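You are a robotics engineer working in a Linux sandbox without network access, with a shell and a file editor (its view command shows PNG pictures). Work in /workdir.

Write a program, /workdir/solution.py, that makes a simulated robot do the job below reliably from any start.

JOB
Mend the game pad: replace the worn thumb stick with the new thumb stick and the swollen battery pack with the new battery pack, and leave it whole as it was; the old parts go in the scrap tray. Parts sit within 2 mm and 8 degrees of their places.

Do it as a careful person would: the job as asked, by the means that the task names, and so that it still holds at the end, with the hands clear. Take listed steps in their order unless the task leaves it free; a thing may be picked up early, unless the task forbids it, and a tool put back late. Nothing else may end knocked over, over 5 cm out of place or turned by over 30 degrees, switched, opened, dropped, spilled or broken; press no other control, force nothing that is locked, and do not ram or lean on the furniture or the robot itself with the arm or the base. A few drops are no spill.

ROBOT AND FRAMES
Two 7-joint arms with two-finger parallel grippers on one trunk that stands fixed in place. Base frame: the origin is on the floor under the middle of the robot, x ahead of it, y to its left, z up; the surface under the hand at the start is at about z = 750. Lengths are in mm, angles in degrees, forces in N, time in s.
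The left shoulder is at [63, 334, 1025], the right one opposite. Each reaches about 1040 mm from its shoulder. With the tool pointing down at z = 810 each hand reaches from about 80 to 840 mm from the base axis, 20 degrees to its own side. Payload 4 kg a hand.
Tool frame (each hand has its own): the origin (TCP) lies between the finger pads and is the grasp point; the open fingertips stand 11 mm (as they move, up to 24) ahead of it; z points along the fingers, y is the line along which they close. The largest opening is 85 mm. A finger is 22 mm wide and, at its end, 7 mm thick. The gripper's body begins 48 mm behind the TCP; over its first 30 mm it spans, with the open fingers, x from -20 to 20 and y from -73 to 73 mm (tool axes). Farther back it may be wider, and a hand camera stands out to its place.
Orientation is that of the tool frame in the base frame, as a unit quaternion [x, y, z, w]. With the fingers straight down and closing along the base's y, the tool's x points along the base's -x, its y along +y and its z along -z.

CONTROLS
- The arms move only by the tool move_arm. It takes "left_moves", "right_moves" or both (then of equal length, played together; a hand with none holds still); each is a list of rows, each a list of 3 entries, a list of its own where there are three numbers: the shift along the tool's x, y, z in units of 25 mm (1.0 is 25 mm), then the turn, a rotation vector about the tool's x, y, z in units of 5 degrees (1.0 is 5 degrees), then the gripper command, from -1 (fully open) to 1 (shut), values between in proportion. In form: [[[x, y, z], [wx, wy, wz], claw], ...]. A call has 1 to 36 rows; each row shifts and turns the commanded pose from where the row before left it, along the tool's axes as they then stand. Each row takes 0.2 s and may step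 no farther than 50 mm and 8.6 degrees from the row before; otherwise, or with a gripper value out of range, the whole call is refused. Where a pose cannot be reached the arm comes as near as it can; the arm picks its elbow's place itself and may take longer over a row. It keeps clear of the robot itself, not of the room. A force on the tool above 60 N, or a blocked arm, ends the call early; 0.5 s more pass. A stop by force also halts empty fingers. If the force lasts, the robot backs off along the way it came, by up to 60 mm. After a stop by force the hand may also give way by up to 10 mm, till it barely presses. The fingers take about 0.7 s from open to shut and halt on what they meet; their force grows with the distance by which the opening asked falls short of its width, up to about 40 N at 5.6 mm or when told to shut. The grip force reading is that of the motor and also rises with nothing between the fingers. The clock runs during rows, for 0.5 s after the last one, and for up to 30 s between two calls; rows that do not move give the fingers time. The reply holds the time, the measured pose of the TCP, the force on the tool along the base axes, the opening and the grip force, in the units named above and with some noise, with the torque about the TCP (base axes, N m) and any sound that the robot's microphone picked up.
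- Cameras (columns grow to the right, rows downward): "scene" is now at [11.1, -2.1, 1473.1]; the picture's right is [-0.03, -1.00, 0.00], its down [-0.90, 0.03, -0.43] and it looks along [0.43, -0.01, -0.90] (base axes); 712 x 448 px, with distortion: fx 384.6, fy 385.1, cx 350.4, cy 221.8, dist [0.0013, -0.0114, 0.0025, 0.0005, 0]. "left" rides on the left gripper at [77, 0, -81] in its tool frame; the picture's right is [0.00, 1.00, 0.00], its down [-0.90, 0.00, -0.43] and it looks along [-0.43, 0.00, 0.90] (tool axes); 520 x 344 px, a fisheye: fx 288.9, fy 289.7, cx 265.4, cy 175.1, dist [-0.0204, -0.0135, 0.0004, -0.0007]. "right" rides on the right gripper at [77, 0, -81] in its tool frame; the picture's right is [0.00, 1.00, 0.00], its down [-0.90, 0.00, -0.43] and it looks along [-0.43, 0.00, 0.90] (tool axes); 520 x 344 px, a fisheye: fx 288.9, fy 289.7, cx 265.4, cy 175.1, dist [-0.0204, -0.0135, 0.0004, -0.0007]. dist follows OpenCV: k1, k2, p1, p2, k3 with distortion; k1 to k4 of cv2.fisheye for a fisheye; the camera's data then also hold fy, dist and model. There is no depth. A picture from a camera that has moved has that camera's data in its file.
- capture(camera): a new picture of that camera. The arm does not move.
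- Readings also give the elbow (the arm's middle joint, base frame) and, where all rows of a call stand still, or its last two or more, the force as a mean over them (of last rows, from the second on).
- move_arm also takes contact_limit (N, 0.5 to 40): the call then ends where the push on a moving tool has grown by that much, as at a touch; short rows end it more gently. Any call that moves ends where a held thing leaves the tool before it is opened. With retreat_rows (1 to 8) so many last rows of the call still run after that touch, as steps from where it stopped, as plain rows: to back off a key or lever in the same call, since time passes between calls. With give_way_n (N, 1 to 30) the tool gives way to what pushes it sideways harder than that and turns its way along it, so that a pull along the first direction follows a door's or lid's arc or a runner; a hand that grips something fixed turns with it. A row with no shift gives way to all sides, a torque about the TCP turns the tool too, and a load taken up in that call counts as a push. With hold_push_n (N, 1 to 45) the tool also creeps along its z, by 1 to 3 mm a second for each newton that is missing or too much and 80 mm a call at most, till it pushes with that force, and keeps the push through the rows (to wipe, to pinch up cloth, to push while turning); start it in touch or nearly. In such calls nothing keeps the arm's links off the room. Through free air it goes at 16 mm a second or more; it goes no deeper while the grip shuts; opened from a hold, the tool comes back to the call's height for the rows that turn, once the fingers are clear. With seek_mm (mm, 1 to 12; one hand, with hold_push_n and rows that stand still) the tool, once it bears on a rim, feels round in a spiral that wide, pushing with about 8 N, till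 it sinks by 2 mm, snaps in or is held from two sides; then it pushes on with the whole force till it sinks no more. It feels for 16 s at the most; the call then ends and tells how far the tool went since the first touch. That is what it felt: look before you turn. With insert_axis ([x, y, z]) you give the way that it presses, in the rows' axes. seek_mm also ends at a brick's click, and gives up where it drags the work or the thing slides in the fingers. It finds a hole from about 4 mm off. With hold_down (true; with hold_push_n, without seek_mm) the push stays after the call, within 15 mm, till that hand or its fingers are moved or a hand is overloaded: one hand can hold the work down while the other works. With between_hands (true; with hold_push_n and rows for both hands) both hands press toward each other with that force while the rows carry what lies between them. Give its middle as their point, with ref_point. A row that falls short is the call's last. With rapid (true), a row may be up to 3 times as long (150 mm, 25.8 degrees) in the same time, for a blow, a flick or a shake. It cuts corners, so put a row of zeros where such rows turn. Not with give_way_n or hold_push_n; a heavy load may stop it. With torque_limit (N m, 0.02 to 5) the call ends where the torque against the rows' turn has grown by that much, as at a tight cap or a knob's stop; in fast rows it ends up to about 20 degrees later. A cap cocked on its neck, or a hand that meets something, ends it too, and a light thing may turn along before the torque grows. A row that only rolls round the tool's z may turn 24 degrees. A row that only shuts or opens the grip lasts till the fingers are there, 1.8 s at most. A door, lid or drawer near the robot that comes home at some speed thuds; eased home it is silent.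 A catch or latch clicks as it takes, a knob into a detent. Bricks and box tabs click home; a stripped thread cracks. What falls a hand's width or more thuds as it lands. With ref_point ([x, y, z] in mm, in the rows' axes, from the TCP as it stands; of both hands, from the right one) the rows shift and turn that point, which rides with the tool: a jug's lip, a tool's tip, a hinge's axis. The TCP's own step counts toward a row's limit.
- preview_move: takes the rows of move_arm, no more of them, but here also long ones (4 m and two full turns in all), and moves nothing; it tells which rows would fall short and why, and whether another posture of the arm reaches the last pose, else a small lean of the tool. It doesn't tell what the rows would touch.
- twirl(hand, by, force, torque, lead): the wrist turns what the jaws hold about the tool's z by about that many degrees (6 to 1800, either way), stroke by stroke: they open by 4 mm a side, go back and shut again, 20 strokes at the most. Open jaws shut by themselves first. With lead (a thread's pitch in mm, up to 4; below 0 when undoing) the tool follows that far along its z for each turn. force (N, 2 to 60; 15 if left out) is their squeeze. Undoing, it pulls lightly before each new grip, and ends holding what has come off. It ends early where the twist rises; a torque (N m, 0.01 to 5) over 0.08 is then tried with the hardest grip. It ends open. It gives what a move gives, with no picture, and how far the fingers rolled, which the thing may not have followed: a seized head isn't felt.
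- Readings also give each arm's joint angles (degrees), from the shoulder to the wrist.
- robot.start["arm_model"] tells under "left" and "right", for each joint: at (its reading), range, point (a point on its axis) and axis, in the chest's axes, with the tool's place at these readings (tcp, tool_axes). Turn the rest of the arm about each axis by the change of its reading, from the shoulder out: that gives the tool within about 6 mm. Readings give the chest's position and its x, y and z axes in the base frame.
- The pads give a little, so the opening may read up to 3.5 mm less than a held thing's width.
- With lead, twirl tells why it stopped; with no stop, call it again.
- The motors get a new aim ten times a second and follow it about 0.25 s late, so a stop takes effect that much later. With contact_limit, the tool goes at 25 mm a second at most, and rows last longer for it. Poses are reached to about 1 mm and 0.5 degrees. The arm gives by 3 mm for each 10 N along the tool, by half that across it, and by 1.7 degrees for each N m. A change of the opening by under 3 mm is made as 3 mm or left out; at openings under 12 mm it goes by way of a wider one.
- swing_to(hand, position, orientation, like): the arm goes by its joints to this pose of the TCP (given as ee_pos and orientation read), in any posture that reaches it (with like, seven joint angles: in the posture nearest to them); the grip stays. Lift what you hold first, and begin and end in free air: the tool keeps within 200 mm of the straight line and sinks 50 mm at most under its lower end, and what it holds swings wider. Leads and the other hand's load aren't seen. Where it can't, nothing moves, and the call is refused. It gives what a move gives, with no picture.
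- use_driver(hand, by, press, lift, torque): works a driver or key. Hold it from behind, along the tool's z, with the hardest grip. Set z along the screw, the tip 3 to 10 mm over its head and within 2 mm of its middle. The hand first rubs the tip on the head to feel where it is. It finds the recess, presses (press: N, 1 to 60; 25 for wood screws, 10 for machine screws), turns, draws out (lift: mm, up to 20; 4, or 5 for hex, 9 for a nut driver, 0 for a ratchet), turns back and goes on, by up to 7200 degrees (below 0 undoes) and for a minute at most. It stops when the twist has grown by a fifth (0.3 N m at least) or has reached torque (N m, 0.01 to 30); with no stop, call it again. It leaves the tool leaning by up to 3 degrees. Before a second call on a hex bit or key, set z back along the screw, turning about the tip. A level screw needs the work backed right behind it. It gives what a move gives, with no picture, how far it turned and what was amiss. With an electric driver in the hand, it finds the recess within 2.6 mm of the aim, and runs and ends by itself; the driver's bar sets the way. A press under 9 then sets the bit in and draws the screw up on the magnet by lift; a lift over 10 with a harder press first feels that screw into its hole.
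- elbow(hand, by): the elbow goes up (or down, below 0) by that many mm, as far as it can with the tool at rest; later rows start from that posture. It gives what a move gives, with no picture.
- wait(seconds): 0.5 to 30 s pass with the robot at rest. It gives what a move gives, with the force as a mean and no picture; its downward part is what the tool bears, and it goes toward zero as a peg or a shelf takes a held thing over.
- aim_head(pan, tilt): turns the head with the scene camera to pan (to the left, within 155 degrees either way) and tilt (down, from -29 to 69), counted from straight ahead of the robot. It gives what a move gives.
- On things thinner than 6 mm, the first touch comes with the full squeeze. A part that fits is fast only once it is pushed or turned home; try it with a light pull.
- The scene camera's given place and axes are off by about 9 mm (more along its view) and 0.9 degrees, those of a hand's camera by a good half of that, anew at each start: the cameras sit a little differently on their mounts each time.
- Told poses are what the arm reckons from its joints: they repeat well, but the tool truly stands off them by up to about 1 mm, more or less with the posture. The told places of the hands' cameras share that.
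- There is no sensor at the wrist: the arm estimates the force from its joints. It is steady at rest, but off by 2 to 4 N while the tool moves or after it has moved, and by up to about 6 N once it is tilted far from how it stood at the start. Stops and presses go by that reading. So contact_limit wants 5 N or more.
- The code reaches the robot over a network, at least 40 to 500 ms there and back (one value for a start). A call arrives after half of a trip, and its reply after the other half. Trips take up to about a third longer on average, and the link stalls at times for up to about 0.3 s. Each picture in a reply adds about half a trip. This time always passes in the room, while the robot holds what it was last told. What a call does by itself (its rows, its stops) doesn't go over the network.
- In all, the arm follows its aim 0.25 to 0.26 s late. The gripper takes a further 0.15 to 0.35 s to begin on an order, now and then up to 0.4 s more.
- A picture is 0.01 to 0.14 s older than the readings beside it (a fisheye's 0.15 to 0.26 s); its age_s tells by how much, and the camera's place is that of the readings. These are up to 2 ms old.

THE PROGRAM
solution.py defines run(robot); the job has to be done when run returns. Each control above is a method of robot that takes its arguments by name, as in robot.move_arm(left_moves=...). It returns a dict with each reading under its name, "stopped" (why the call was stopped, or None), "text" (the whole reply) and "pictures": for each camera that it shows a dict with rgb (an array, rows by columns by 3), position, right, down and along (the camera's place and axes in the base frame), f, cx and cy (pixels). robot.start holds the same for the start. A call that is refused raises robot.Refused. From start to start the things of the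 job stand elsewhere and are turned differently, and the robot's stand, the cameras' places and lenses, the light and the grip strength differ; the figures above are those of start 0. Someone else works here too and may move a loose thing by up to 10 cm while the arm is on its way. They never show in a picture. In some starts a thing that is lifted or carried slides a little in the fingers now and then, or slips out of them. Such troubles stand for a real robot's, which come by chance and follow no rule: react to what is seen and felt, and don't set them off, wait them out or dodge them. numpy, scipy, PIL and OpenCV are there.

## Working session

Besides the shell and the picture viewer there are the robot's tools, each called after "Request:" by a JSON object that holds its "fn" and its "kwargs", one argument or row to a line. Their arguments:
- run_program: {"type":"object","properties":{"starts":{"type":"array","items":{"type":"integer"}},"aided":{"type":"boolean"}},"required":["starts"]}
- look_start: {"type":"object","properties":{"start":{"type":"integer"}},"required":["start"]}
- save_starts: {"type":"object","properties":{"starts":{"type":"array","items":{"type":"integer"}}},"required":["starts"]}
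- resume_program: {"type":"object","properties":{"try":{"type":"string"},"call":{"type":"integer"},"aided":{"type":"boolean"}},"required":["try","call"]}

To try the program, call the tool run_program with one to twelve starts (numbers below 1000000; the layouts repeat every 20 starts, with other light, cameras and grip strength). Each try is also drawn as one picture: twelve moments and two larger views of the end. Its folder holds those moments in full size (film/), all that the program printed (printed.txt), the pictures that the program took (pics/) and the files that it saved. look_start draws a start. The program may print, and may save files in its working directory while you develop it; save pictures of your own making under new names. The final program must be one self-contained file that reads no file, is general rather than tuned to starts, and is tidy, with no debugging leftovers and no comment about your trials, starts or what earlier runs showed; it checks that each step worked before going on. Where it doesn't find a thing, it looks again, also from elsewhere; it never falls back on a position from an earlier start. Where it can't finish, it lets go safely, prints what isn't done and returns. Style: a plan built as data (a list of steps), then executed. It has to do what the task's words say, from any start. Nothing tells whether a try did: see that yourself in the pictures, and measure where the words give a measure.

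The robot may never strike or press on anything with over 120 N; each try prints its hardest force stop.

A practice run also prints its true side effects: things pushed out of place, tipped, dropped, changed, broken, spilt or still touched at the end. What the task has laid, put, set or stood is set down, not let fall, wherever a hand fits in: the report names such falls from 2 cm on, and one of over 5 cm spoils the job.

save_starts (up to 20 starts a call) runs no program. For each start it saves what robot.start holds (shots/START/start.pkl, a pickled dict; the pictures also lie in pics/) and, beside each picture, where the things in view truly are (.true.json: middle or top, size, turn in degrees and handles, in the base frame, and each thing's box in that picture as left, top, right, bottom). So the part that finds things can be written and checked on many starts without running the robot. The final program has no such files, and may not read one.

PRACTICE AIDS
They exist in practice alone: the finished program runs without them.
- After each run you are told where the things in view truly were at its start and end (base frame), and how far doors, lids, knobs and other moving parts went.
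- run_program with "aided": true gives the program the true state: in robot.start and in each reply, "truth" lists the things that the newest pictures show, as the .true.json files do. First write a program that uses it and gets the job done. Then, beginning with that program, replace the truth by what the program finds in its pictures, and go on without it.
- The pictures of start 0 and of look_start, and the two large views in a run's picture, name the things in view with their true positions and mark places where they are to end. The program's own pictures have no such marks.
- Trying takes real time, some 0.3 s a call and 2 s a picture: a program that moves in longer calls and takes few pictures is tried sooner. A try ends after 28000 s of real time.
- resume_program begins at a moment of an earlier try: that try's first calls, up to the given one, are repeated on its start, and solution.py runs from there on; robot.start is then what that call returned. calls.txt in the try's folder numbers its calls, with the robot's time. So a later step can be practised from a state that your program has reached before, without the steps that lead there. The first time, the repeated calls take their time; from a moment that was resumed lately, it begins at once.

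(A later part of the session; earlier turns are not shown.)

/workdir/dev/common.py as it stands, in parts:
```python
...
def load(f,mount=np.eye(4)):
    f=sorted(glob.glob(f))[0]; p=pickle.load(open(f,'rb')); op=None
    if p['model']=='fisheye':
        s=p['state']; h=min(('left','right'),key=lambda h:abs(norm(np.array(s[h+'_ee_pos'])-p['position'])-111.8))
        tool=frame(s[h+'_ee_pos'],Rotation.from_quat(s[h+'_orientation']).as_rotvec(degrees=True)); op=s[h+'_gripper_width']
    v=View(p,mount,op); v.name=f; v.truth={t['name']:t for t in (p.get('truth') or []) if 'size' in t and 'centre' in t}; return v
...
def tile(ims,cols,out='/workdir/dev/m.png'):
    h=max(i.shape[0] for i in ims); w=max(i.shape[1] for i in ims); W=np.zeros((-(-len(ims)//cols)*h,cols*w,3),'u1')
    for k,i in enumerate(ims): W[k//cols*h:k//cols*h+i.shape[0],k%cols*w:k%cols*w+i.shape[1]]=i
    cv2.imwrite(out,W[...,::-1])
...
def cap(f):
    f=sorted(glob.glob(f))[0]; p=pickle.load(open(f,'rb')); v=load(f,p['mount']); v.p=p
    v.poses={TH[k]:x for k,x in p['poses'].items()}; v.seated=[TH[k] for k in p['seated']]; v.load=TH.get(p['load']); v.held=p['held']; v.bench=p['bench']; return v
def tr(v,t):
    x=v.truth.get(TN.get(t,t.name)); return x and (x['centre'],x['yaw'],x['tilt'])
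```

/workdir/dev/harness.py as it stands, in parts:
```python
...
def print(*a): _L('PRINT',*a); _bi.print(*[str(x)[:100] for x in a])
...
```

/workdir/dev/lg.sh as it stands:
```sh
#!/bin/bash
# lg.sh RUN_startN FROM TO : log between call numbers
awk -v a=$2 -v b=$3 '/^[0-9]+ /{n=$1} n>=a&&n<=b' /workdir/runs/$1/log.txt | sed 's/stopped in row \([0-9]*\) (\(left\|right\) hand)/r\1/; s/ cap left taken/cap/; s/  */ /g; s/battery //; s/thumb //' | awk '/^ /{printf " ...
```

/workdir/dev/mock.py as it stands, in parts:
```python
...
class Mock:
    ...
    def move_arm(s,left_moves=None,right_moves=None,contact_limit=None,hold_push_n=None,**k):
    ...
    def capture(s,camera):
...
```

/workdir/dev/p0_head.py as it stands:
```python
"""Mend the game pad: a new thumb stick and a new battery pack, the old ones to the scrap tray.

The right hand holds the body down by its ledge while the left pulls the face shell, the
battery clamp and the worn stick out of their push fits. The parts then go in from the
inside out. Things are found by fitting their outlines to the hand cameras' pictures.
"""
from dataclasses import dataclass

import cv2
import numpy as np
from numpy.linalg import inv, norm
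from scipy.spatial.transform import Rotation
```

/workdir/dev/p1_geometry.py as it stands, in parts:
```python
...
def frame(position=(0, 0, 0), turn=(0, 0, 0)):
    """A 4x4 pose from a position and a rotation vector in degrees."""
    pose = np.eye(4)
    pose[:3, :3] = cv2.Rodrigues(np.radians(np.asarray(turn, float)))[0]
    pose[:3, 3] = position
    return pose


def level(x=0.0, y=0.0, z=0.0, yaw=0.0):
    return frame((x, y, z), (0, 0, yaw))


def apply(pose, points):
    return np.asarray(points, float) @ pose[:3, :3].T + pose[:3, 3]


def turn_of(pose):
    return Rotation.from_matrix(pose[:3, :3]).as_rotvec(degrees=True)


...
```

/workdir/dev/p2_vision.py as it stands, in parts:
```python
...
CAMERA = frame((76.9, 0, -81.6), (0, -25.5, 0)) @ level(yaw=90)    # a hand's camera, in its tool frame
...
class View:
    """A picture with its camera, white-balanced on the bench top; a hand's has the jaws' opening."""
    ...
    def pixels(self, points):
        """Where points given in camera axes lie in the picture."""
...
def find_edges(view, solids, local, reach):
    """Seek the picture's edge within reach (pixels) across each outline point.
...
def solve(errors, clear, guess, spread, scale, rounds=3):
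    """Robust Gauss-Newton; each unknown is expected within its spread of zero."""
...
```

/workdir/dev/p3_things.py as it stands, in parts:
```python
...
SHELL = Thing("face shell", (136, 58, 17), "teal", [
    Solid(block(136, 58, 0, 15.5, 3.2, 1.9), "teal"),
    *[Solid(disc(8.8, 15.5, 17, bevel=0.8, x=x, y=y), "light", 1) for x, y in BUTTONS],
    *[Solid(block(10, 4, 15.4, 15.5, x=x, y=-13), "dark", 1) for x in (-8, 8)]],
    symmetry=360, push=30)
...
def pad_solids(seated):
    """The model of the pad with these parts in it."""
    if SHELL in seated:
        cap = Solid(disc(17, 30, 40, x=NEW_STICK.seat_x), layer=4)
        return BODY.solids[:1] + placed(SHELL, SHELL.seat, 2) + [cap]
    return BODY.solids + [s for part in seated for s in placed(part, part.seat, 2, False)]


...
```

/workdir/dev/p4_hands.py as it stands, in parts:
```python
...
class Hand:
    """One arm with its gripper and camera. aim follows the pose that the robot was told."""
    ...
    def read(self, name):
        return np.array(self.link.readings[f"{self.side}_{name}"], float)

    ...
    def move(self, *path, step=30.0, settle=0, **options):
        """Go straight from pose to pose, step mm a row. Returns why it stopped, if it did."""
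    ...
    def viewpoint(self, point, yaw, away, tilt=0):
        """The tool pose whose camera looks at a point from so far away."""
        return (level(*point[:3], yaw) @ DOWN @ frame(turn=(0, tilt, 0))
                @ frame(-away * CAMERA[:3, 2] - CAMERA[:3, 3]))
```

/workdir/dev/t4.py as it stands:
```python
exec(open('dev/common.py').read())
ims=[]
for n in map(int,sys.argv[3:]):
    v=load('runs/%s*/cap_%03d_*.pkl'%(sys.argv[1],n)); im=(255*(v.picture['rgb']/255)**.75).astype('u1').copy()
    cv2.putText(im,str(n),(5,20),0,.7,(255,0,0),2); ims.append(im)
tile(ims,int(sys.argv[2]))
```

```bash
cd /workdir && cat > dev/t9.py <<'E'
exec(open('dev/common.py').read())
for run in sorted(glob.glob('runs/%s*'%sys.argv[1])):
    A=[];B=[]
    for f in sorted(glob.glob(run+'/cap*left.pkl')):
        p=pickle.load(open(f,'rb')); s=p['state']
        T=frame(s['left_ee_pos'],Rotation.from_quat(s['left_orientation']).as_rotvec(degrees=True))
        C=frame(p['position']); C[:3,:3]=np.array([p[k] for k in('right','down','along')]).T
        E=inv(T)@C@inv(CAMERA); A.append(np.r_[(inv(T)@C)[:3,3],turn_of(E)]); B.append(np.r_[T[:3,:3]@E[:3,3],T[:3,:3]@turn_of(E)])
    print(run[-7:],np.mean(A,0),np.std(A,0),'base',np.mean(B,0),np.std(B,0))
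print(s['left_orientation'],p['right'],p['position'])
E
python3 dev/t9.py 015; grep -B1 "spot battery clamp" runs/015_start18/log.txt | grep -v "^--" | paste - - | cut -c1-150 | head -8
```

```text
_start1 [ 76.79  -0.38 -81.79  -0.01   0.01   0.03] [0.28 0.4  0.19 0.05 0.05 0.05] base [ 0.56 -0.17  0.16 -0.01  0.01 -0.03] [0.19 0.16 0.18 0.05 0.04 0.05]
start11 [ 76.61   0.52 -81.86   0.01   0.03   0.07] [0.29 0.39 0.16 0.05 0.05 0.04] base [ 0.08 -0.62  0.23  0.04 -0.02 -0.07] [0.14 0.14 0.15 0.05 0.05 0.04]
start15 [ 77.08   0.28 -81.86   0.    -0.02  -0.04] [0.31 0.54 0.15 0.05 0.07 0.05] base [-0.41 -0.49  0.29  0.05  0.03  0.04] [0.17 0.16 0.16 0.04 0.05 0.05]
start18 [ 76.8    0.3  -81.8    0.02   0.02   0.04] [0.3  0.44 0.16 0.05 0.04 0.05] base [-0.49  0.1   0.17 -0.01 -0.03 -0.04] [0.18 0.14 0.15 0.04 0.05 0.05]
_start2 [ 77.14  -0.26 -81.81  -0.03   0.02  -0.01] [0.52 0.39 0.24 0.05 0.06 0.05] base [ 0.16  0.62  0.24 -0.03 -0.04  0.01] [0.17 0.18 0.16 0.06 0.04 0.05]
_start3 [ 77.09   0.04 -81.82  -0.05   0.02  -0.09] [0.4  0.25 0.21 0.09 0.07 0.04] base [-0.18 -0.47  0.2  -0.02  0.1   0.09] [0.2  0.19 0.2  0.05 0.04 0.04]
_start6 [ 77.99  -0.02 -81.19  -0.03   0.03   0.03] [0.47 0.24 0.21 0.06 0.06 0.09] base [ 0.07 -0.18 -0.43 -0.06  0.01 -0.03] [0.82 0.91 0.26 0.05 0.04 0.09]
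_start9 [ 77.3   -0.28 -81.87  -0.02   0.11  -0.01] [0.37 0.38 0.22 0.09 0.07 0.04] base [ 0.4   0.71  0.13  0.05 -0.13  0.01] [0.14 0.15 0.22 0.05 0.05 0.05]
[0.944, 0.33, 0.001, -0.001] [ 0.62 -0.78 -0.  ] [508.8 151.6 926.7]
52   cap left taken	      spot battery clamp (472.0 232.9 750.3 y-83.1 t0.0) ['0.95', '0.95', '0.65']
126   cap left taken	      spot battery clamp (473.5 232.1 750.3 y-84.0 t0.0) ['0.82', '0.71', '0.70']
145   cap left taken	      spot battery clamp (479.1 -51.4 750.3 y-83.2 t0.0) ['0.81', '0.81']
147   cap left taken	      spot battery clamp (479.3 -51.7 750.3 y-84.1 t0.0) ['0.90', '0.90']
166   cap left taken	      spot battery clamp (484.5 -52.0 750.3 y-86.6 t0.0) ['0.84', '0.84']
168   cap left taken	      spot battery clamp (484.4 -51.8 750.3 y-86.1 t0.0) ['0.74', '0.74']
187   cap left taken	      spot battery clamp (480.6 -54.4 750.3 y-79.7 t0.0) ['0.91']
189   cap left taken	      spot battery clamp (480.7 -54.6 750.3 y-80.7 t0.0) ['0.90', '0.90']
```

```bash
cd /workdir && python3 - <<'E'
exec(open('dev/common.py').read())
for n in range(20):
    s=pickle.load(open(f'shots/{n}/start.pkl','rb')); o=[]
    for h in('left','right'):
        p=s['pictures'][h]
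        T=frame(s[h+'_ee_pos'],Rotation.from_quat(s[h+'_orientation']).as_rotvec(degrees=True))
        C=frame(p['position']); C[:3,:3]=np.array([p[k] for k in('right','down','along')]).T
        o+=[(inv(T)@C)[:3,3].round(1),turn_of(inv(T)@C@inv(CAMERA)).round(1)]
    print(n,*o,s['pictures']['left']['f'],s['pictures']['left']['rgb'].shape)
E
cat > dev/t10.py <<'E'
exec(open('dev/common.py').read())
ims=[]
for a in sys.argv[3:]:
    r,n=a.split(':'); v=cap('runs/%s/cap_%03d_*.pkl'%(r,int(n))); th=eval(sys.argv[2]); c,y,t=tr(v,th)
    P=level(c[0],c[1],c[2]-th.size[2]/2,y); px=v.pixels(apply(inv(v.pose),c))
    im=cv2.getRectSubPix((255*(v.picture['rgb']/255)**.9).astype('u1'),(130,90),tuple(np.round(px).tolist())); ims.append(cv2.resize(im,None,fx=3,fy=3,interpolation=cv2.INTER_CUBIC))
tile(ims,int(sys.argv[1]))
E
L=""; for s in 1 3 6 9 11 15 18; do for n in $(sed -n '/^> install battery clamp/,/^> line_up/p' runs/015_start$s/log.txt | grep "cap left" | head -2 | cut -d' ' -f1); do L="$L 015_start$s:$n"; done; done; python3 dev/t10.py 4 CLAMP $L 015_start18:168 015_start18:172
```

```text
0 [ 76.3   0.8 -82. ] [-0.1  0.1  0. ] [ 76.8   0.1 -81.1] [-0.  0. -0.] 288.9 (344, 520, 3)
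1 [ 76.3   0.1 -81.8] [ 0.  0. -0.] [ 76.6  -0.1 -81.7] [-0.  -0.   0.1] 288.9 (344, 520, 3)
2 [ 76.5   0.8 -82. ] [ 0.1 -0.   0.1] [ 76.6   0.2 -81.5] [ 0.  -0.   0.1] 288.9 (344, 520, 3)
3 [ 76.9  -0.4 -81.7] [-0.   0.1 -0.1] [ 76.9  -0.3 -81.6] [-0.1  0.2 -0. ] 288.9 (344, 520, 3)
4 [ 76.2  -0.3 -81.7] [-0.1 -0.  -0.1] [ 76.6  -0.2 -81.2] [-0.1 -0.1 -0. ] 288.9 (344, 520, 3)
5 [ 76.9   0.8 -81.8] [ 0.1 -0.   0.1] [ 76.7   0.2 -81.4] [ 0.  -0.   0.1] 288.9 (344, 520, 3)
6 [ 78.8   0.5 -81.1] [ 0.  0. -0.] [ 77.    0.3 -81.4] [0. 0. 0.] 288.9 (344, 520, 3)
7 [ 76.1  -0.1 -81.9] [-0.1  0.1 -0.1] [ 76.7   0.1 -81.6] [-0.  0. -0.] 288.9 (344, 520, 3)
8 [ 77.1  -0.4 -82. ] [0. 0. 0.] [ 77.3   0.1 -81.2] [ 0. -0.  0.] 288.9 (344, 520, 3)
9 [ 76.9   0.7 -81.9] [-0.  -0.1  0. ] [ 76.7   0.3 -81.6] [-0.  -0.1  0. ] 288.9 (344, 520, 3)
10 [ 76.7  -0.4 -81.8] [-0.   0.1 -0.1] [ 76.7   0.2 -81.8] [-0.   0.1 -0.1] 288.9 (344, 520, 3)
11 [ 76.7  -0.7 -81.8] [-0.1  0.   0.1] [ 76.9  -0.3 -81.4] [-0.   0.   0.1] 288.9 (344, 520, 3)
12 [ 77.4  -0.  -81.8] [ 0.1  0.  -0. ] [ 77.2   0.5 -81.2] [ 0.1  0.  -0. ] 288.9 (344, 520, 3)
13 [ 76.5   0.5 -81.8] [-0.  -0.   0.1] [ 76.6   0.2 -81.3] [-0.  -0.1  0.2] 288.9 (344, 520, 3)
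14 [ 77.2  -0.5 -81.6] [-0. -0. -0.] [ 77.3  -0.2 -81.4] [-0. -0. -0.] 288.9 (344, 520, 3)
15 [ 77.2  -0.5 -81.7] [-0.   0.1 -0. ] [ 76.8  -0.4 -81.6] [-0.  0. -0.] 288.9 (344, 520, 3)
16 [ 77.  -0. -82.] [-0.1  0.1 -0.1] [ 76.9   0.2 -81.2] [-0.1  0.  -0.1] 288.9 (344, 520, 3)
17 [ 77.   -0.7 -82.2] [ 0.2  0.  -0. ] [ 77.1   0.1 -81.4] [0.2 0.  0.1] 288.9 (344, 520, 3)
18 [ 77.4   0.  -82.1] [ 0.1 -0.1  0. ] [ 77.3   0.2 -81.4] [-0. -0.  0.] 288.9 (344, 520, 3)
19 [ 76.1  -0.4 -81.9] [-0.1  0.1 -0. ] [ 77.1  -0.1 -81.2] [-0.1  0.   0. ] 288.9 (344, 520, 3)
```

View /workdir/dev/m.png

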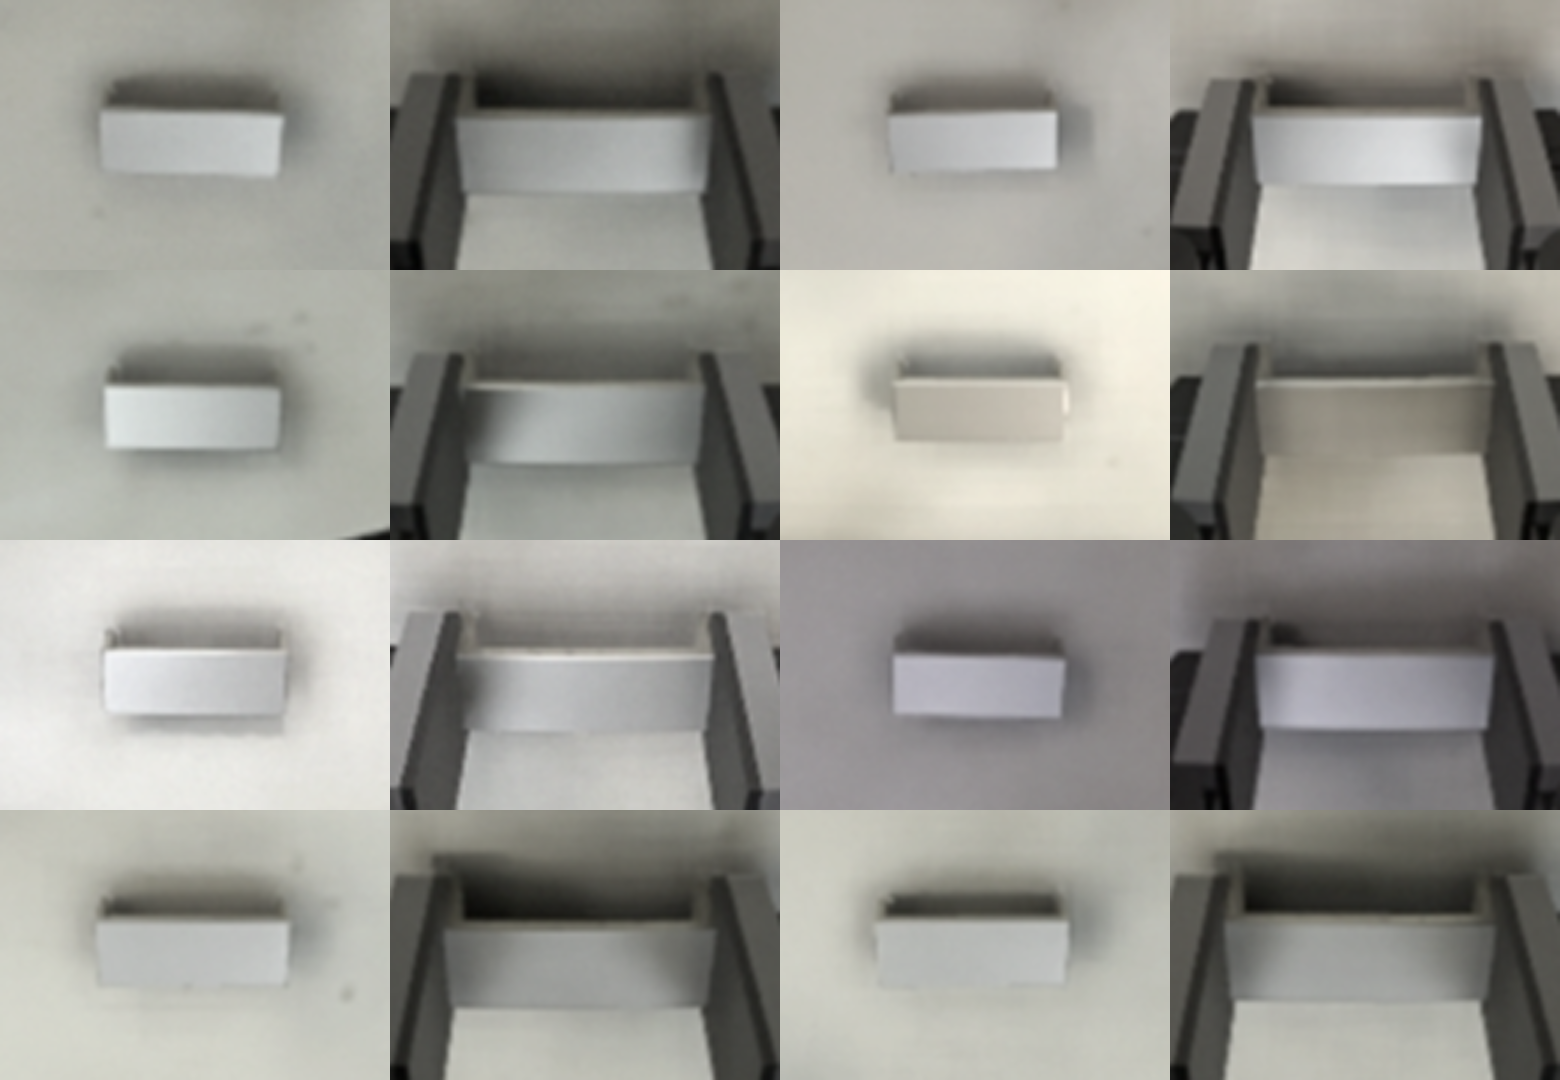

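```bash
cd /workdir && python3 - <<'E'
import json
exec(open('dev/common.py').read())
seen={}
for n in range(20):
    T={}
    for c in ['scene','left','right']:
        for t in json.load(open(f'shots/{n}/pics/000_{c}.true.json'))['things']:
            if 'centre' in t and 'size' in t: T[t['name']]=t
    p=np.array(T['heating plate plug']['centre']); b=T['game pad body']; P=level(*b['centre'][:2],750,b['yaw'])
    for k,t in T.items(): seen.setdefault(k,(np.array(t['centre'])-p*[1,1,0],t['size'],t['yaw']))
    f=lambda k:apply(inv(P),T[k]['centre'])[:2].round().astype(int)
    print(n,b['centre'][:2],b['yaw'],'plug',p[:2],f('heating plate plug'),'tray',T['scrap tray']['centre'][:2],f('scrap tray'),'stick',f('thumb stick'),'pack',f('battery pack'))
for k in('heating plate plug','heating plate','heating plate cord','toothbrush'): print(k,*seen.get(k,[]))
E
python3 dev/t4.py 015_start2 2 6 $(ls runs/015_start2 | grep scene | tail -1 | cut -c5-7)
```

```text
0 [394.0, 47.0] -64.0 plug [ 555. -130.] [230  67] tray [350.0, -155.0] [ 162 -128] stick [-194   93] pack [-208  -21]
1 [455.0, 15.0] -129.0 plug [ 555. -180.] [ 89 200] tray [350.0, -205.0] [237  57] stick [   0 -186] pack [ -63 -165]
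2 [462.0, -4.0] -122.0 plug [ 555. -180.] [100 172] tray [350.0, -205.0] [230  12] stick [-141 -176] pack [-141  -70]
3 [505.0, -119.0] -102.0 plug [ 555. -280.] [147  82] tray [329.0, -73.0] [  -8 -182] stick [-226 -164] pack [-136 -150]
4 [372.0, 19.0] -45.0 plug [ 505. -130.] [199 -11] tray [300.0, -155.0] [  72 -174] stick [-152  245] pack [-194   22]
5 [340.0, -13.0] -68.0 plug [ 555. -230.] [282 118] tray [350.0, -255.0] [228 -81] stick [-93 120] pack [  9 169]
6 [330.0, -57.0] -63.0 plug [ 505. -230.] [234  77] tray [300.0, -255.0] [ 163 -117] stick [-165    9] pack [-269   64]
7 [426.0, 81.0] -45.0 plug [ 555. -130.] [240 -58] tray [350.0, -155.0] [ 113 -221] stick [-158   49] pack [-83 105]
8 [409.0, 32.0] -58.0 plug [ 505. -180.] [231 -31] tray [300.0, -205.0] [ 143 -218] stick [-203  -71] pack [-139  121]
9 [426.0, 91.0] -139.0 plug [555. -80.] [ 15 214] tray [350.0, -105.0] [186  98] stick [ -68 -223] pack [ -85 -133]
10 [382.0, 30.0] -48.0 plug [ 555. -130.] [235  22] tray [350.0, -155.0] [ 116 -148] stick [-183  127] pack [-131   41]
11 [438.0, 58.0] -136.0 plug [ 555. -130.] [ 46 217] tray [350.0, -155.0] [211  92] stick [-117 -180] pack [-149  -69]
12 [434.0, 38.0] -122.0 plug [ 505. -130.] [105 149] tray [300.0, -155.0] [235 -11] stick [-130 -184] pack [ -48 -207]
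13 [421.0, -30.0] -132.0 plug [ 555. -180.] [ 22 200] tray [350.0, -205.0] [178  64] stick [-143 -128] pack [-153  -30]
14 [295.0, -68.0] -104.0 plug [ 505. -230.] [106 243] tray [300.0, -255.0] [180  50] stick [-135  -30] pack [-273  -36]
15 [469.0, 88.0] -41.0 plug [555. -80.] [175 -70] tray [350.0, -105.0] [  37 -224] stick [-128   70] pack [-277   55]
16 [344.0, 73.0] -137.0 plug [555. -80.] [-50 256] tray [350.0, -105.0] [117 134] stick [ -91 -119] pack [-227  -21]
17 [440.0, 143.0] -83.0 plug [555. -80.] [235  87] tray [350.0, -105.0] [ 235 -120] stick [-160   -2] pack [-79 -76]
18 [488.0, 92.0] -83.0 plug [ 555. -180.] [278  33] tray [350.0, -205.0] [ 278 -173] stick [-95 -87] pack [-146 -160]
19 [357.0, 70.0] -123.0 plug [555. -80.] [ 18 248] tray [350.0, -105.0] [151  89] stick [-117  -93] pack [-184 -117]
heating plate plug [  0.   0. 783.] [34.0, 38.0, 43.0] 90.0
heating plate [ 85. 280. 790.] [200.0, 120.0, 80.0] 90.0
heating plate cord
toothbrush [-10. 490. 758.] [190.0, 15.0, 17.0] 94.0
```

View /workdir/dev/m.png

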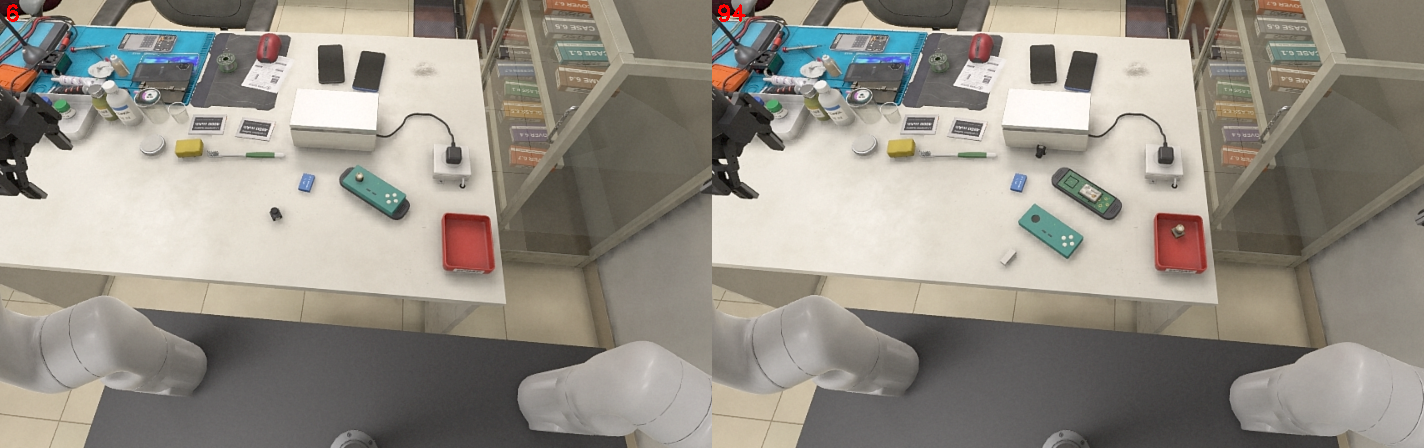

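```bash
cd /workdir && dev/lg.sh 015_start9 59 59 230; dev/lg.sh 015_start9 77 82 200;  python3 - <<'E'
import glob,pickle
for run in sorted(glob.glob('runs/015*')):
    o={}
    for f in sorted(glob.glob(run+'/cap*left.pkl')):
        s=pickle.load(open(f,'rb'))['state']
        if s['left_finger_force']>8: o[s['left_gripper_width']]=s['left_finger_force']
    print(run,o)
E
```

```text
59 l move 10 t158 P 433.0 97.1 802.8 F -1.4 4.4 -14.4 w 58.1 j 1 106 -71  | TRUE body 437 100 774 y-141 t11; shell 435 99 787 y-141 t11; wstick 466 124 799 y-141 t11
> came_free

77 r move 9 cont=7 t198 P 374.0 49.6 789.4 F 1.0 0.4 1.3 w 0.0 j 13 122 -135 r9: TOUCH | TRUE body 441 103 759 y-141 t0; shell 441 103 772 y-141 t0; wstick 473 129 777 y-141 t0
78 r move 8 hold=30 t200 P 373.7 50.4 785.3 F -4.9 -5.3 25.9 w 0.0 j 16 123 -134  | TRUE body 442 104 759 y-141 t0; shell 442 104 772 y-141 t0; wstick 474 130 776 y-141 t0
79 l move 8 t203 P 441.1 102.9 811.6 F -0.7 2.2 0.0 w 70.0 j 1 105 -68 
80 l move 6 cont=7 t205 P 440.6 103.1 785.9 F 0.7 1.9 2.0 w 70.0 j 1 106 -68 
81 l move 3 t208 P 440.6 102.9 786.7 F -0.7 1.6 4.2 w 58.1 j 1 106 -68 
82 l move 10 t210 P 440.9 103.3 802.2 F -0.5 1.3 -1.0 w 58.1 j 1 105 -68 heard: pop | TRUE body 443 105 759 y-141 t0; shell 442 104 787 y-141 t0; wstick 475 131 777 y-141 t0 | held (0.8 0.3 23.7 y0.0 
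> put_away
runs/015_start1 {22.0: 31.2, 28.1: 30.2, 35.6: 31.4}
runs/015_start11 {21.9: 40.1, 28.1: 39.9, 35.5: 40.1, 36.0: 39.9}
runs/015_start15 {22.1: 32.2, 28.1: 32.1, 35.6: 31.5, 58.5: 32.1}
runs/015_start18 {22.0: 37.8, 28.0: 38.6, 35.6: 37.6}
runs/015_start2 {21.9: 37.5}
runs/015_start3 {22.1: 31.6, 28.1: 31.7, 35.6: 31.9, 36.1: 31.9, 58.0: 32.2}
runs/015_start6 {22.0: 37.3, 27.9: 37.8, 44.5: 38.0, 35.9: 37.2, 58.3: 37.5}
runs/015_start9 {58.1: 35.2, 22.0: 36.0, 28.0: 36.0, 35.7: 35.7}
```

```bash
cd /workdir && for s in 1 2 3 6 9 11 15 18; do echo -n "$s: "; grep -h "r move.*\(cont=7\|hold=\)" runs/015_start$s/log.txt | awk '{printf "%s %s %s (%s %s) ", $8,$9,$10,$12,$13}'; echo; done; python3 dev/t4.py 015_start9 3 30 37 76
```

```text
1: 402.2 -52.8 786.3 (-0.8 -1.5) 402.3 -52.5 786.0 (-5.4 -5.7) 
2: 415.1 -75.9 786.2 (0.2 1.2) 414.9 -76.0 785.9 (-4.5 -3.2) 
3: 488.2 -202.6 786.4 (0.1 -0.1) 488.0 -202.4 786.1 (-6.9 -1.7) 480.6 -202.0 786.9 (-0.8 -0.6) 480.4 -203.6 785.3 (-7.0 -5.9) 
6: 371.7 -132.8 789.3 (-1.1 0.2) 371.9 -132.3 785.8 (-3.9 -3.7) 
9: 362.2 35.2 789.4 (-1.1 -0.2) 362.7 36.0 788.8 (-5.4 -5.6) 367.1 40.7 789.4 (-0.7 0.2) 367.3 42.2 788.7 (-4.6 -7.3) 374.0 49.6 789.4 (1.0 0.4) 373.7 50.4 785.3 (-4.9 -5.3) 
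11: 377.0 -1.4 789.6 (1.1 -0.8) 376.6 -1.8 785.7 (-3.7 -7.9) 
15: 535.3 32.8 786.1 (-0.2 -0.6) 535.7 33.0 785.8 (-7.8 -7.6) 
18: 497.1 6.0 786.0 (-0.7 0.7) 497.4 6.3 785.7 (-8.3 -6.6) 
```

View /workdir/dev/m.png

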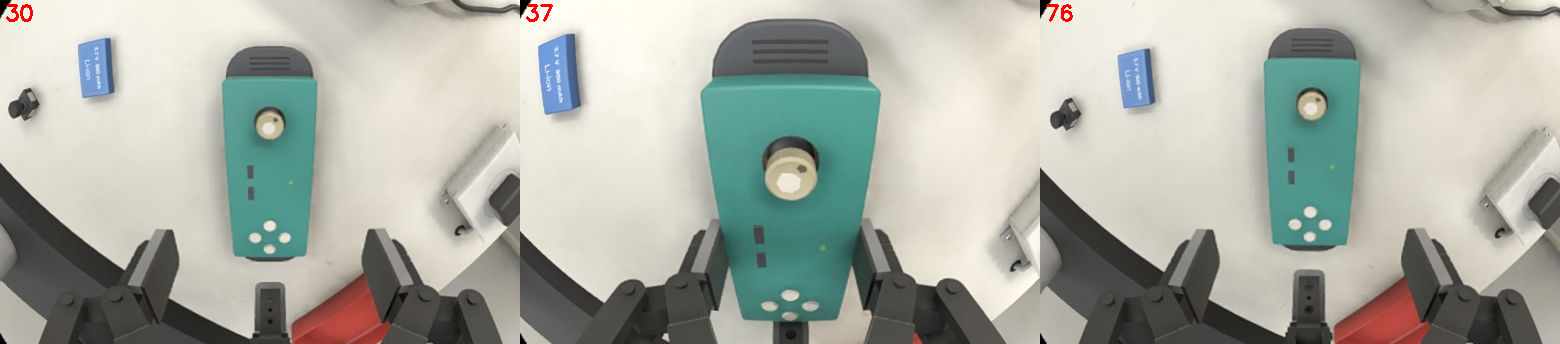

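```bash
cd /workdir && cat > dev/x.sh <<'E'
#!/bin/bash
# x.sh FILE : solution.py = library + experiment
cd /workdir; cat dev/p0_head.py dev/p1_geometry.py dev/p2_vision.py dev/p3_things.py dev/p4_hands.py dev/p5_job.py $1 > solution.py; python3 -m py_compile solution.py
E
chmod +x dev/x.sh; cat > dev/e1.py <<'E'

def run(robot):
    R=dict(robot.start)
    def pose(): return frame(R['right_ee_pos'],Rotation.from_quat(R['right_orientation']).as_rotvec(degrees=True))
    def go(p,step=20,**k):
        d=pose()[:3,:3].T@(p-pose()[:3,3]); n=int(norm(d)/step)+1
        R.update(robot.move_arm(right_moves=[[(d/n/25).tolist(),[0,0,0],1]]*n,**k))
    p0=pose()[:3,3]; ex=np.array([np.cos(np.radians(-139)),np.sin(np.radians(-139)),0])
    for dx in (-4,-2,0,1,2,4,6):
        p=p0+dx*ex; p[2]=805; go(p); p[2]=778; go(p,1,contact_limit=5)
        print(dx,round((pose()[:3,3]-[426,91,0])@ex,1),R['right_ee_pos'][2],R['right_force'],R['right_gripper_width'])
        if dx in(0,2): cv2.imwrite('r%d.png'%dx,robot.capture(camera='right')['pictures']['right']['rgb'][...,::-1])
        p=pose()[:3,3]; p[2]=805; go(p)
E
dev/x.sh dev/e1.py
```

```text
(no output)
```

Request:
{"fn": "resume_program", "kwargs": {
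  "try": "015_start9",
  "call": 30
}}

```text
start 9: the program ran to its end; ended at 147 s after 23 calls; force stops 0; side effects: none; picture: runs/016_start9/film.png
truly, at the start (base frame, mm): game pad body middle [426.0, 91.0, 759.0], turned -139.0 degrees; battery pack middle [403.0, 247.0, 754.0], turned -140.0 degrees; thumb stick middle [331.0, 304.0, 763.0], turned 163.0 degrees; face shell middle [426.0, 91.0, 772.0], turned -139.0 degrees; worn thumb stick middle [457.0, 117.0, 777.0], turned -139.0 degrees; scrap tray top [350.0, -105.0, 754.0], turned -90.0 degrees; heating plate plug middle [555.0, -80.0, 783.0], turned 90.0 degrees; toothbrush middle [545.0, 410.0, 758.0], turned 94.0 degrees; cleaning sponge middle [550.0, 550.0, 761.0]; scrap tray middle [350.0, -105.0, 764.0], turned -90.0 degrees; spare battery middle [630.0, 405.0, 752.0], turned 85.0 degrees; spare battery middle [635.0, 530.0, 752.0], turned 94.0 degrees; small plastic cup middle [648.0, 600.0, 770.0], turned 90.0 degrees; heating plate cord middle [662.0, -15.0, 762.0]; alcohol pad tin middle [555.0, 645.0, 757.0], turned 90.0 degrees; heating plate middle [640.0, 200.0, 790.0], turned 90.0 degrees
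truly, at the end (base frame, mm): game pad body middle [427.0, 91.0, 759.0], turned -139.0 degrees; battery pack middle [403.0, 247.0, 754.0], turned -140.0 degrees; thumb stick middle [331.0, 304.0, 763.0], turned 163.0 degrees; face shell middle [427.0, 91.0, 772.0], turned -139.0 degrees; worn thumb stick middle [458.0, 118.0, 777.0], turned -139.0 degrees; scrap tray top [350.0, -105.0, 754.0], turned -90.0 degrees; scrap tray middle [350.0, -105.0, 764.0], turned -90.0 degrees; heating plate plug middle [555.0, -80.0, 783.0], turned 90.0 degrees; heating plate middle [640.0, 200.0, 790.0], turned 90.0 degrees; heating plate cord middle [662.0, -15.0, 762.0]; toothbrush middle [545.0, 410.0, 758.0], turned 94.0 degrees; spare battery middle [630.0, 405.0, 752.0], turned 85.0 degrees; mobile phone middle [860.0, 130.0, 754.0], turned 84.0 degrees
-4 80.8 797.7 [-0.3, 1.2, 1.6] 0.0
-2 84.0 790.1 [0.3, 1.0, 2.0] 0.0
0 84.9 789.1 [0.0, 0.2, 1.6] 0.0
1 85.4 785.9 [-1.5, 1.8, 0.7] 0.0
2 86.7 785.9 [-1.6, 0.1, 1.0] 0.0
4 89.4 785.9 [-1.0, 0.6, 0.9] 0.0
6 91.4 785.9 [-1.1, -0.6, 2.0] 0.0
```

```bash
cd /workdir && cat > dev/t11.py <<'E'
exec(open('dev/common.py').read()); exec(open('dev/p4_hands.py').read())
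pic=pickle.load(open('shots/0/start.pkl','rb'))['pictures']['left']; so=pad_solids([SHELL]); r=np.random.default_rng(0)
def trial(design):
    out=[]
    for yaw0 in range(0,180,30):
        Js=[];Ns=[]
        for k,(tw,tilt,away,sx,sy) in enumerate(design):
            T=Hand.viewpoint(None,apply(level(yaw=yaw0+tw),(sx,sy,20)),yaw0+tw,away,tilt); C=T@CAMERA
            v=View({**pic,'position':C[:3,3],'right':C[:3,0],'down':C[:3,1],'along':C[:3,2]},None,85)
            p,_,n,_=find_edges(v,so,inv(C),3)
            def f(x): 
                q=p+np.c_[(p[:,2]>14)*x[16]+np.sign(p[:,0])*x[19],(p[:,2]>14)*x[17]+np.sign(p[:,1])*x[20],(p[:,2]>14)*x[18]]
                return (v.pixels(apply(inv(frame(x[10:13])@T@frame(turn=x[13:16])@CAMERA@frame(x[:3],x[3:6]))@level(*x[6:10]),q))*n).sum(1)
            J=np.stack([(f(.01*e)-f(0*e))/.01 for e in np.eye(21)],1); Js.append(J)
        A=np.concatenate(Js)[:,:10]; S=np.linalg.solve(A.T@A+np.diag(1/np.array([5,5,5,1,1,1,20,20,PZ,5])**2),A.T)
        for _ in range(150):
            post={tw:np.r_[r.normal(0,.35,3),r.normal(0,.04,3)] for tw,*_ in design}; m=r.normal(0,.25,5)
            x=S@np.concatenate([J[:,10:]@np.r_[post[d[0]]+np.r_[r.normal(0,.1,3),r.normal(0,.02,3)],m+r.normal(0,.1,5)] for J,d in zip(Js,design)])
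            E=level(z=-25)@CAMERA@frame(x[:3],x[3:6])@inv(CAMERA)@level(z=25); out.append(np.r_[E[:3,3],turn_of(E),x[8]])
    return np.std(out,0)
D={'old':[(-125,22,205,0,0),(-45,0,205,0,0),(45,22,205,0,0),(125,0,205,0,0)],
'4 offset':[(-125,22,260,0,80),(-45,0,180,0,-50),(45,22,260,0,-80),(125,0,180,0,50)],
'2x2':[(t,*d) for t,s in((-90,1),(90,-1)) for d in((22,270,0,80*s),(0,170,0,-45*s))],
'2x3':[(t,*d) for t in(-90,90) for d in((22,270,0,80),(22,270,0,-80),(0,175,0,0))],
'2x3b':[(t,*d) for t in(-90,90) for d in((22,280,0,0),(0,185,0,-60),(0,185,0,60))],
'2x3c':[(t,*d) for t in(-90,90) for d in((0,290,0,0),(0,185,0,-60),(0,185,0,60))],
}
for PZ in(.3,.03):
  for k,d in D.items(): print(PZ,k.ljust(9),trial(d))
E
python3 dev/t11.py; python3 -c "
import pickle
p=pickle.load(open('/workdir/runs/015_start6/cap_009_left.pkl','rb')); print([p[k].tolist() if hasattr(p[k],'tolist') else p[k] for k in ('right','down','along','position')], p.get('age_s'))"
```

```text
0.3 old       [0.55 0.51 1.02 0.34 0.22 0.78 0.77]
0.3 4 offset  [0.47 0.43 0.63 0.2  0.2  0.22 0.4 ]
0.3 2x2       [0.39 0.31 0.52 0.08 0.12 0.1  0.23]
0.3 2x3       [0.39 0.29 0.62 0.06 0.11 0.07 0.25]
0.3 2x3b      [0.43 0.28 0.4  0.08 0.13 0.08 0.31]
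0.3 2x3c      [0.39 0.28 0.48 0.07 0.08 0.08 0.  ]
0.03 old       [0.62 0.56 0.73 0.35 0.29 0.94 0.03]
0.03 4 offset  [0.52 0.43 0.61 0.19 0.24 0.21 0.01]
0.03 2x2       [0.38 0.3  0.53 0.08 0.11 0.1  0.  ]
0.03 2x3       [0.38 0.31 0.61 0.07 0.1  0.06 0.  ]
0.03 2x3b      [0.4  0.31 0.5  0.08 0.11 0.08 0.  ]
0.03 2x3c      [0.39 0.29 0.49 0.07 0.08 0.08 0.  ]
[[0.9275, -0.3739, 0.0033], [-0.3735, -0.9258, 0.0572], [-0.0183, -0.0542, -0.9984], [324.9, -52.0, 975.5]] 0.224
```

```bash
cd /workdir
cat > dev/slides.py <<'E'
import sys,glob,re,numpy as np
for run in sorted(glob.glob('runs/%s*'%sys.argv[1])):
    T={};part=None;rel=None;out=[];P=None
    L=open(run+'/log.txt').read().split('\n')
    for i,l in enumerate(L):
        m=re.match(r'(\d+) +l move.* P (\S+) (\S+) (\S+) F.* w (\S+)',l)
        if 'TRUE' in l:
            for e in l.split('TRUE')[1].split(';'):
                a=e.split(); T[a[0]]=np.array([float(x.lstrip('yt')) for x in a[1:]])
        if m: n=m[1];P=np.array(m.groups()[1:4],float);w=float(m[5])
        if l.startswith('      held'):
            part=min((k for k in T if k not in('body','tray') and T[k][2]>765),key=lambda k:np.linalg.norm(T[k][:3]-P+[0,0,16]),default=None); rel=T[part][:3]-P;t0=T[part][4];w0=w
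        if l.startswith('> drive') or (part and w>w0+5): part=None
        if part and 'TRUE' in l and part in l:
            r=T[part][:3]-P
            if abs(r[2]-rel[2])>1.6 or abs(np.hypot(*r[:2])-np.hypot(*rel[:2]))>1.8 or abs(T[part][4]-t0)>1.5: out.append('%s %s %s t%d'%(n,part,(r-rel).round(1),T[part][4])); rel=r; t0=T[part][4]
            if w<3: part=None
    print(run[5:],*out,sep=' | ')
E
python3 dev/slides.py 015;python3 dev/slides.py 013
```

```text
015_start1
015_start11
015_start15 | 48 clamp [ 0.2  0.8 -1.9] t2 | 168 clamp [ 0.1  0.2 -2. ] t0
015_start18
015_start2 | 82 nstick [ 77.9  76.5 -38.8] t90
015_start3 | 37 shell [ 2.2 15.7  1.7] t12 | 37 shell [ 0. -1.  2.] t11 | 43 shell [-1.4  0.9 -2.3] t8
015_start6
015_start9
013_start0 | 139 npack [ 143. -240.   23.] t0 | 139 npack [-27.  53.  19.] t0 | 139 npack [ -1.   0. -36.] t0 | 139 npack [ 1.  0. -6.] t0 | 139 npack [ 0.  0. -2.] t0 | 195 clamp [ 0.3 -0.8 -2.3] t2
```

```bash
cd /workdir && for a in 3:206 3:231 18:222 18:246 6:204 6:115; do s=${a%:*}; n=${a#*:}; dev/lg.sh 015_start$s $n $((n+3)) | sed 's/ w .*j [-0-9 ]*/ /; s/| TRUE.*clamp/clamp/; s/| TRUE.*//; s/l move//' | tr '\n' ';' | cut -c1-420; echo; done; grep -h "spot new thumb" runs/015*/log.txt | grep -o "\[.*" | tr '\n' ' '; echo; grep -h "fit load_" runs/015*/log.txt | awk '{printf "%s %s, ",$3,$8}'; echo;  grep -h "fit track" runs/015*/log.txt | awk '{print $8}' | sort | head -8 | tr '\n' ' '
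```

```text
;206  6 cont=7 t456 P 496.4 -130.2 795.2 F 0.0 -0.9 0.2 r5: TOUCH stops so far: 1, the hardest at 60 N clamp 496 -131 773 y-97 t0;207  4 cont=7 t458 P 496.4 -130.3 795.2 F -0.2 -1.1 0.5 r4: TOUCH stops so far: 1, the hardest at 60 N ;208  8 hold=30 t460 P 498.2 -133.0 790.4 F -5.9 5.9 30.3 stops so far: 1, the hardest at 60 N ;209  25 hold=8 t466 P 498.0 -132.7 790.6 F 1.7 -0.9 7.4 stops so far: 1, the hardest at 60 

;231  6 cont=7 t506 P 496.0 -130.5 794.3 F -0.7 -1.7 1.7 r5: TOUCH stops so far: 1, the hardest at 60 N clamp 496 -131 773 y-94 t0;232  4 cont=7 t508 P 496.0 -130.7 794.3 F -1.1 -1.3 0.8 r4: TOUCH stops so far: 1, the hardest at 60 N;233  8 hold=30 t510 P 498.1 -132.2 790.4 F -5.1 4.6 30.7 stops so far: 1, the hardest at 60 N ;234  25 hold=8 t516 P 497.6 -132.4 790.7 F -0.3 -1.2 8.0 stops so far: 1, the hardest at 60

;222  6 cont=7 t423 P 497.3 79.4 793.3 F -1.9 -0.2 2.3 r5: TOUCH clamp 497 80 772 y-83 t0;223  8 hold=30 t425 P 498.3 79.1 790.8 F -5.7 3.8 29.3 clamp 498 80 771 y-83 t4;224  25 hold=8 t430 P 498.6 78.2 790.7 F 0.7 -0.8 6.7 clamp 498 79 771 y-83 t3;225  8 hold=36 t432 P 498.8 78.1 790.5 F -6.6 3.1 35.9 clamp 499 79 771 y-83 t3;PRINT put the clamp back: the battery clamp did not go home;> let_go;

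;246  6 cont=7 t466 P 495.7 80.9 794.5 F -0.3 0.4 -1.1 r6: TOUCH clamp 496 81 773 y-81 t0;247  4 cont=7 t468 P 495.7 80.7 794.5 F -0.6 0.1 -1.1 r3: TOUCH;248  8 hold=30 t470 P 496.1 79.4 791.0 F -8.9 4.1 29.1 clamp 496 80 771 y-81 t7;249  25 hold=8 t475 P 497.4 79.6 791.0 F 0.8 0.5 6.5 clamp 497 80 771 y-81 t6;

;204  6 cont=7 t449 P 342.0 -74.3 794.8 F -1.0 0.2 0.4 r5: TOUCH clamp 342 -74 773 y-64 t0;205  8 hold=30 t451 P 342.5 -75.2 790.5 F -3.6 4.6 29.2 heard: snap clamp 342 -75 769 y-;206  3 t454 P 342.5 -75.7 790.5 F 0.4 0.6 0.3 clamp 343 -76 769 y-64 t0;207  7 t456 P 341.6 -74.4 830.5 F -0.8 -0.5 -1.1 ;

;115  6 cont=7 t272 P 314.0 -24.5 795.3 F 0.1 1.7 -0.5 r5: TOUCH ;116  8 hold=30 t275 P 314.8 -25.6 791.6 F -4.4 5.3 29.6 heard: snap ;117  3 t277 P 315.3 -25.5 791.7 F -1.2 -1.1 -0.3 ;118  7 t279 P 314.2 -24.6 831.3 F -0.2 -0.1 -1.3 ;

['0.90'] ['0.92', '0.92'] [] ['0.55'] ['0.95', '0.95'] ['1.00', '1.00'] ['0.60'] ['0.97', '0.96'] ['0.60'] ['1.00', '1.00'] ['0.70'] ['0.96', '0.96'] [] ['0.60'] [] [] [] [] [] [] [] ['0.75'] ['0.90', '0.90'] ['0.85', '0.55'] ['0.91', '0.91'] ['0.91', '0.91'] ['0.93', '0.93'] ['0.65'] ['0.94', '0.94'] 
(-0.1 0.83, (0.1 0.97, (-0.7 1.00, (0.0 0.71, (-0.0 0.97, (0.2 1.00, (-0.5 0.98, (-0.4 0.98, (-0.5 0.90, (-0.4 0.65, (0.5 0.60, (0.0 0.88, (0.1 1.00, (0.0 1.00, (0.9 1.00, (0.1 0.95, (0.0 0.72, (0.0 0.97, (-0.9 0.86, (-0.7 0.76, (-0.2 0.79, (-1.3 0.91, (-1.2 0.88, (-1.3 0.92, (-0.0 0.88, (0.1 0.97, (0.2 1.00, (-0.2 1.00, (-0.4 1.00, (-0.3 1.00, (-1.1 0.94, (0.0 0.96, (-0.0 0.72, (-0.0 0.77, (0.1 1.00, (0.2 0.91, (-0.5 1.00, (0.1 0.94, (0.0 0.83, (0.1 1.00, (0.6 1.00, (-0.1 1.00, (-0.1 0.86, 
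0.40 0.75 0.79 0.79 0.79 0.82 0.83 0.84 
```

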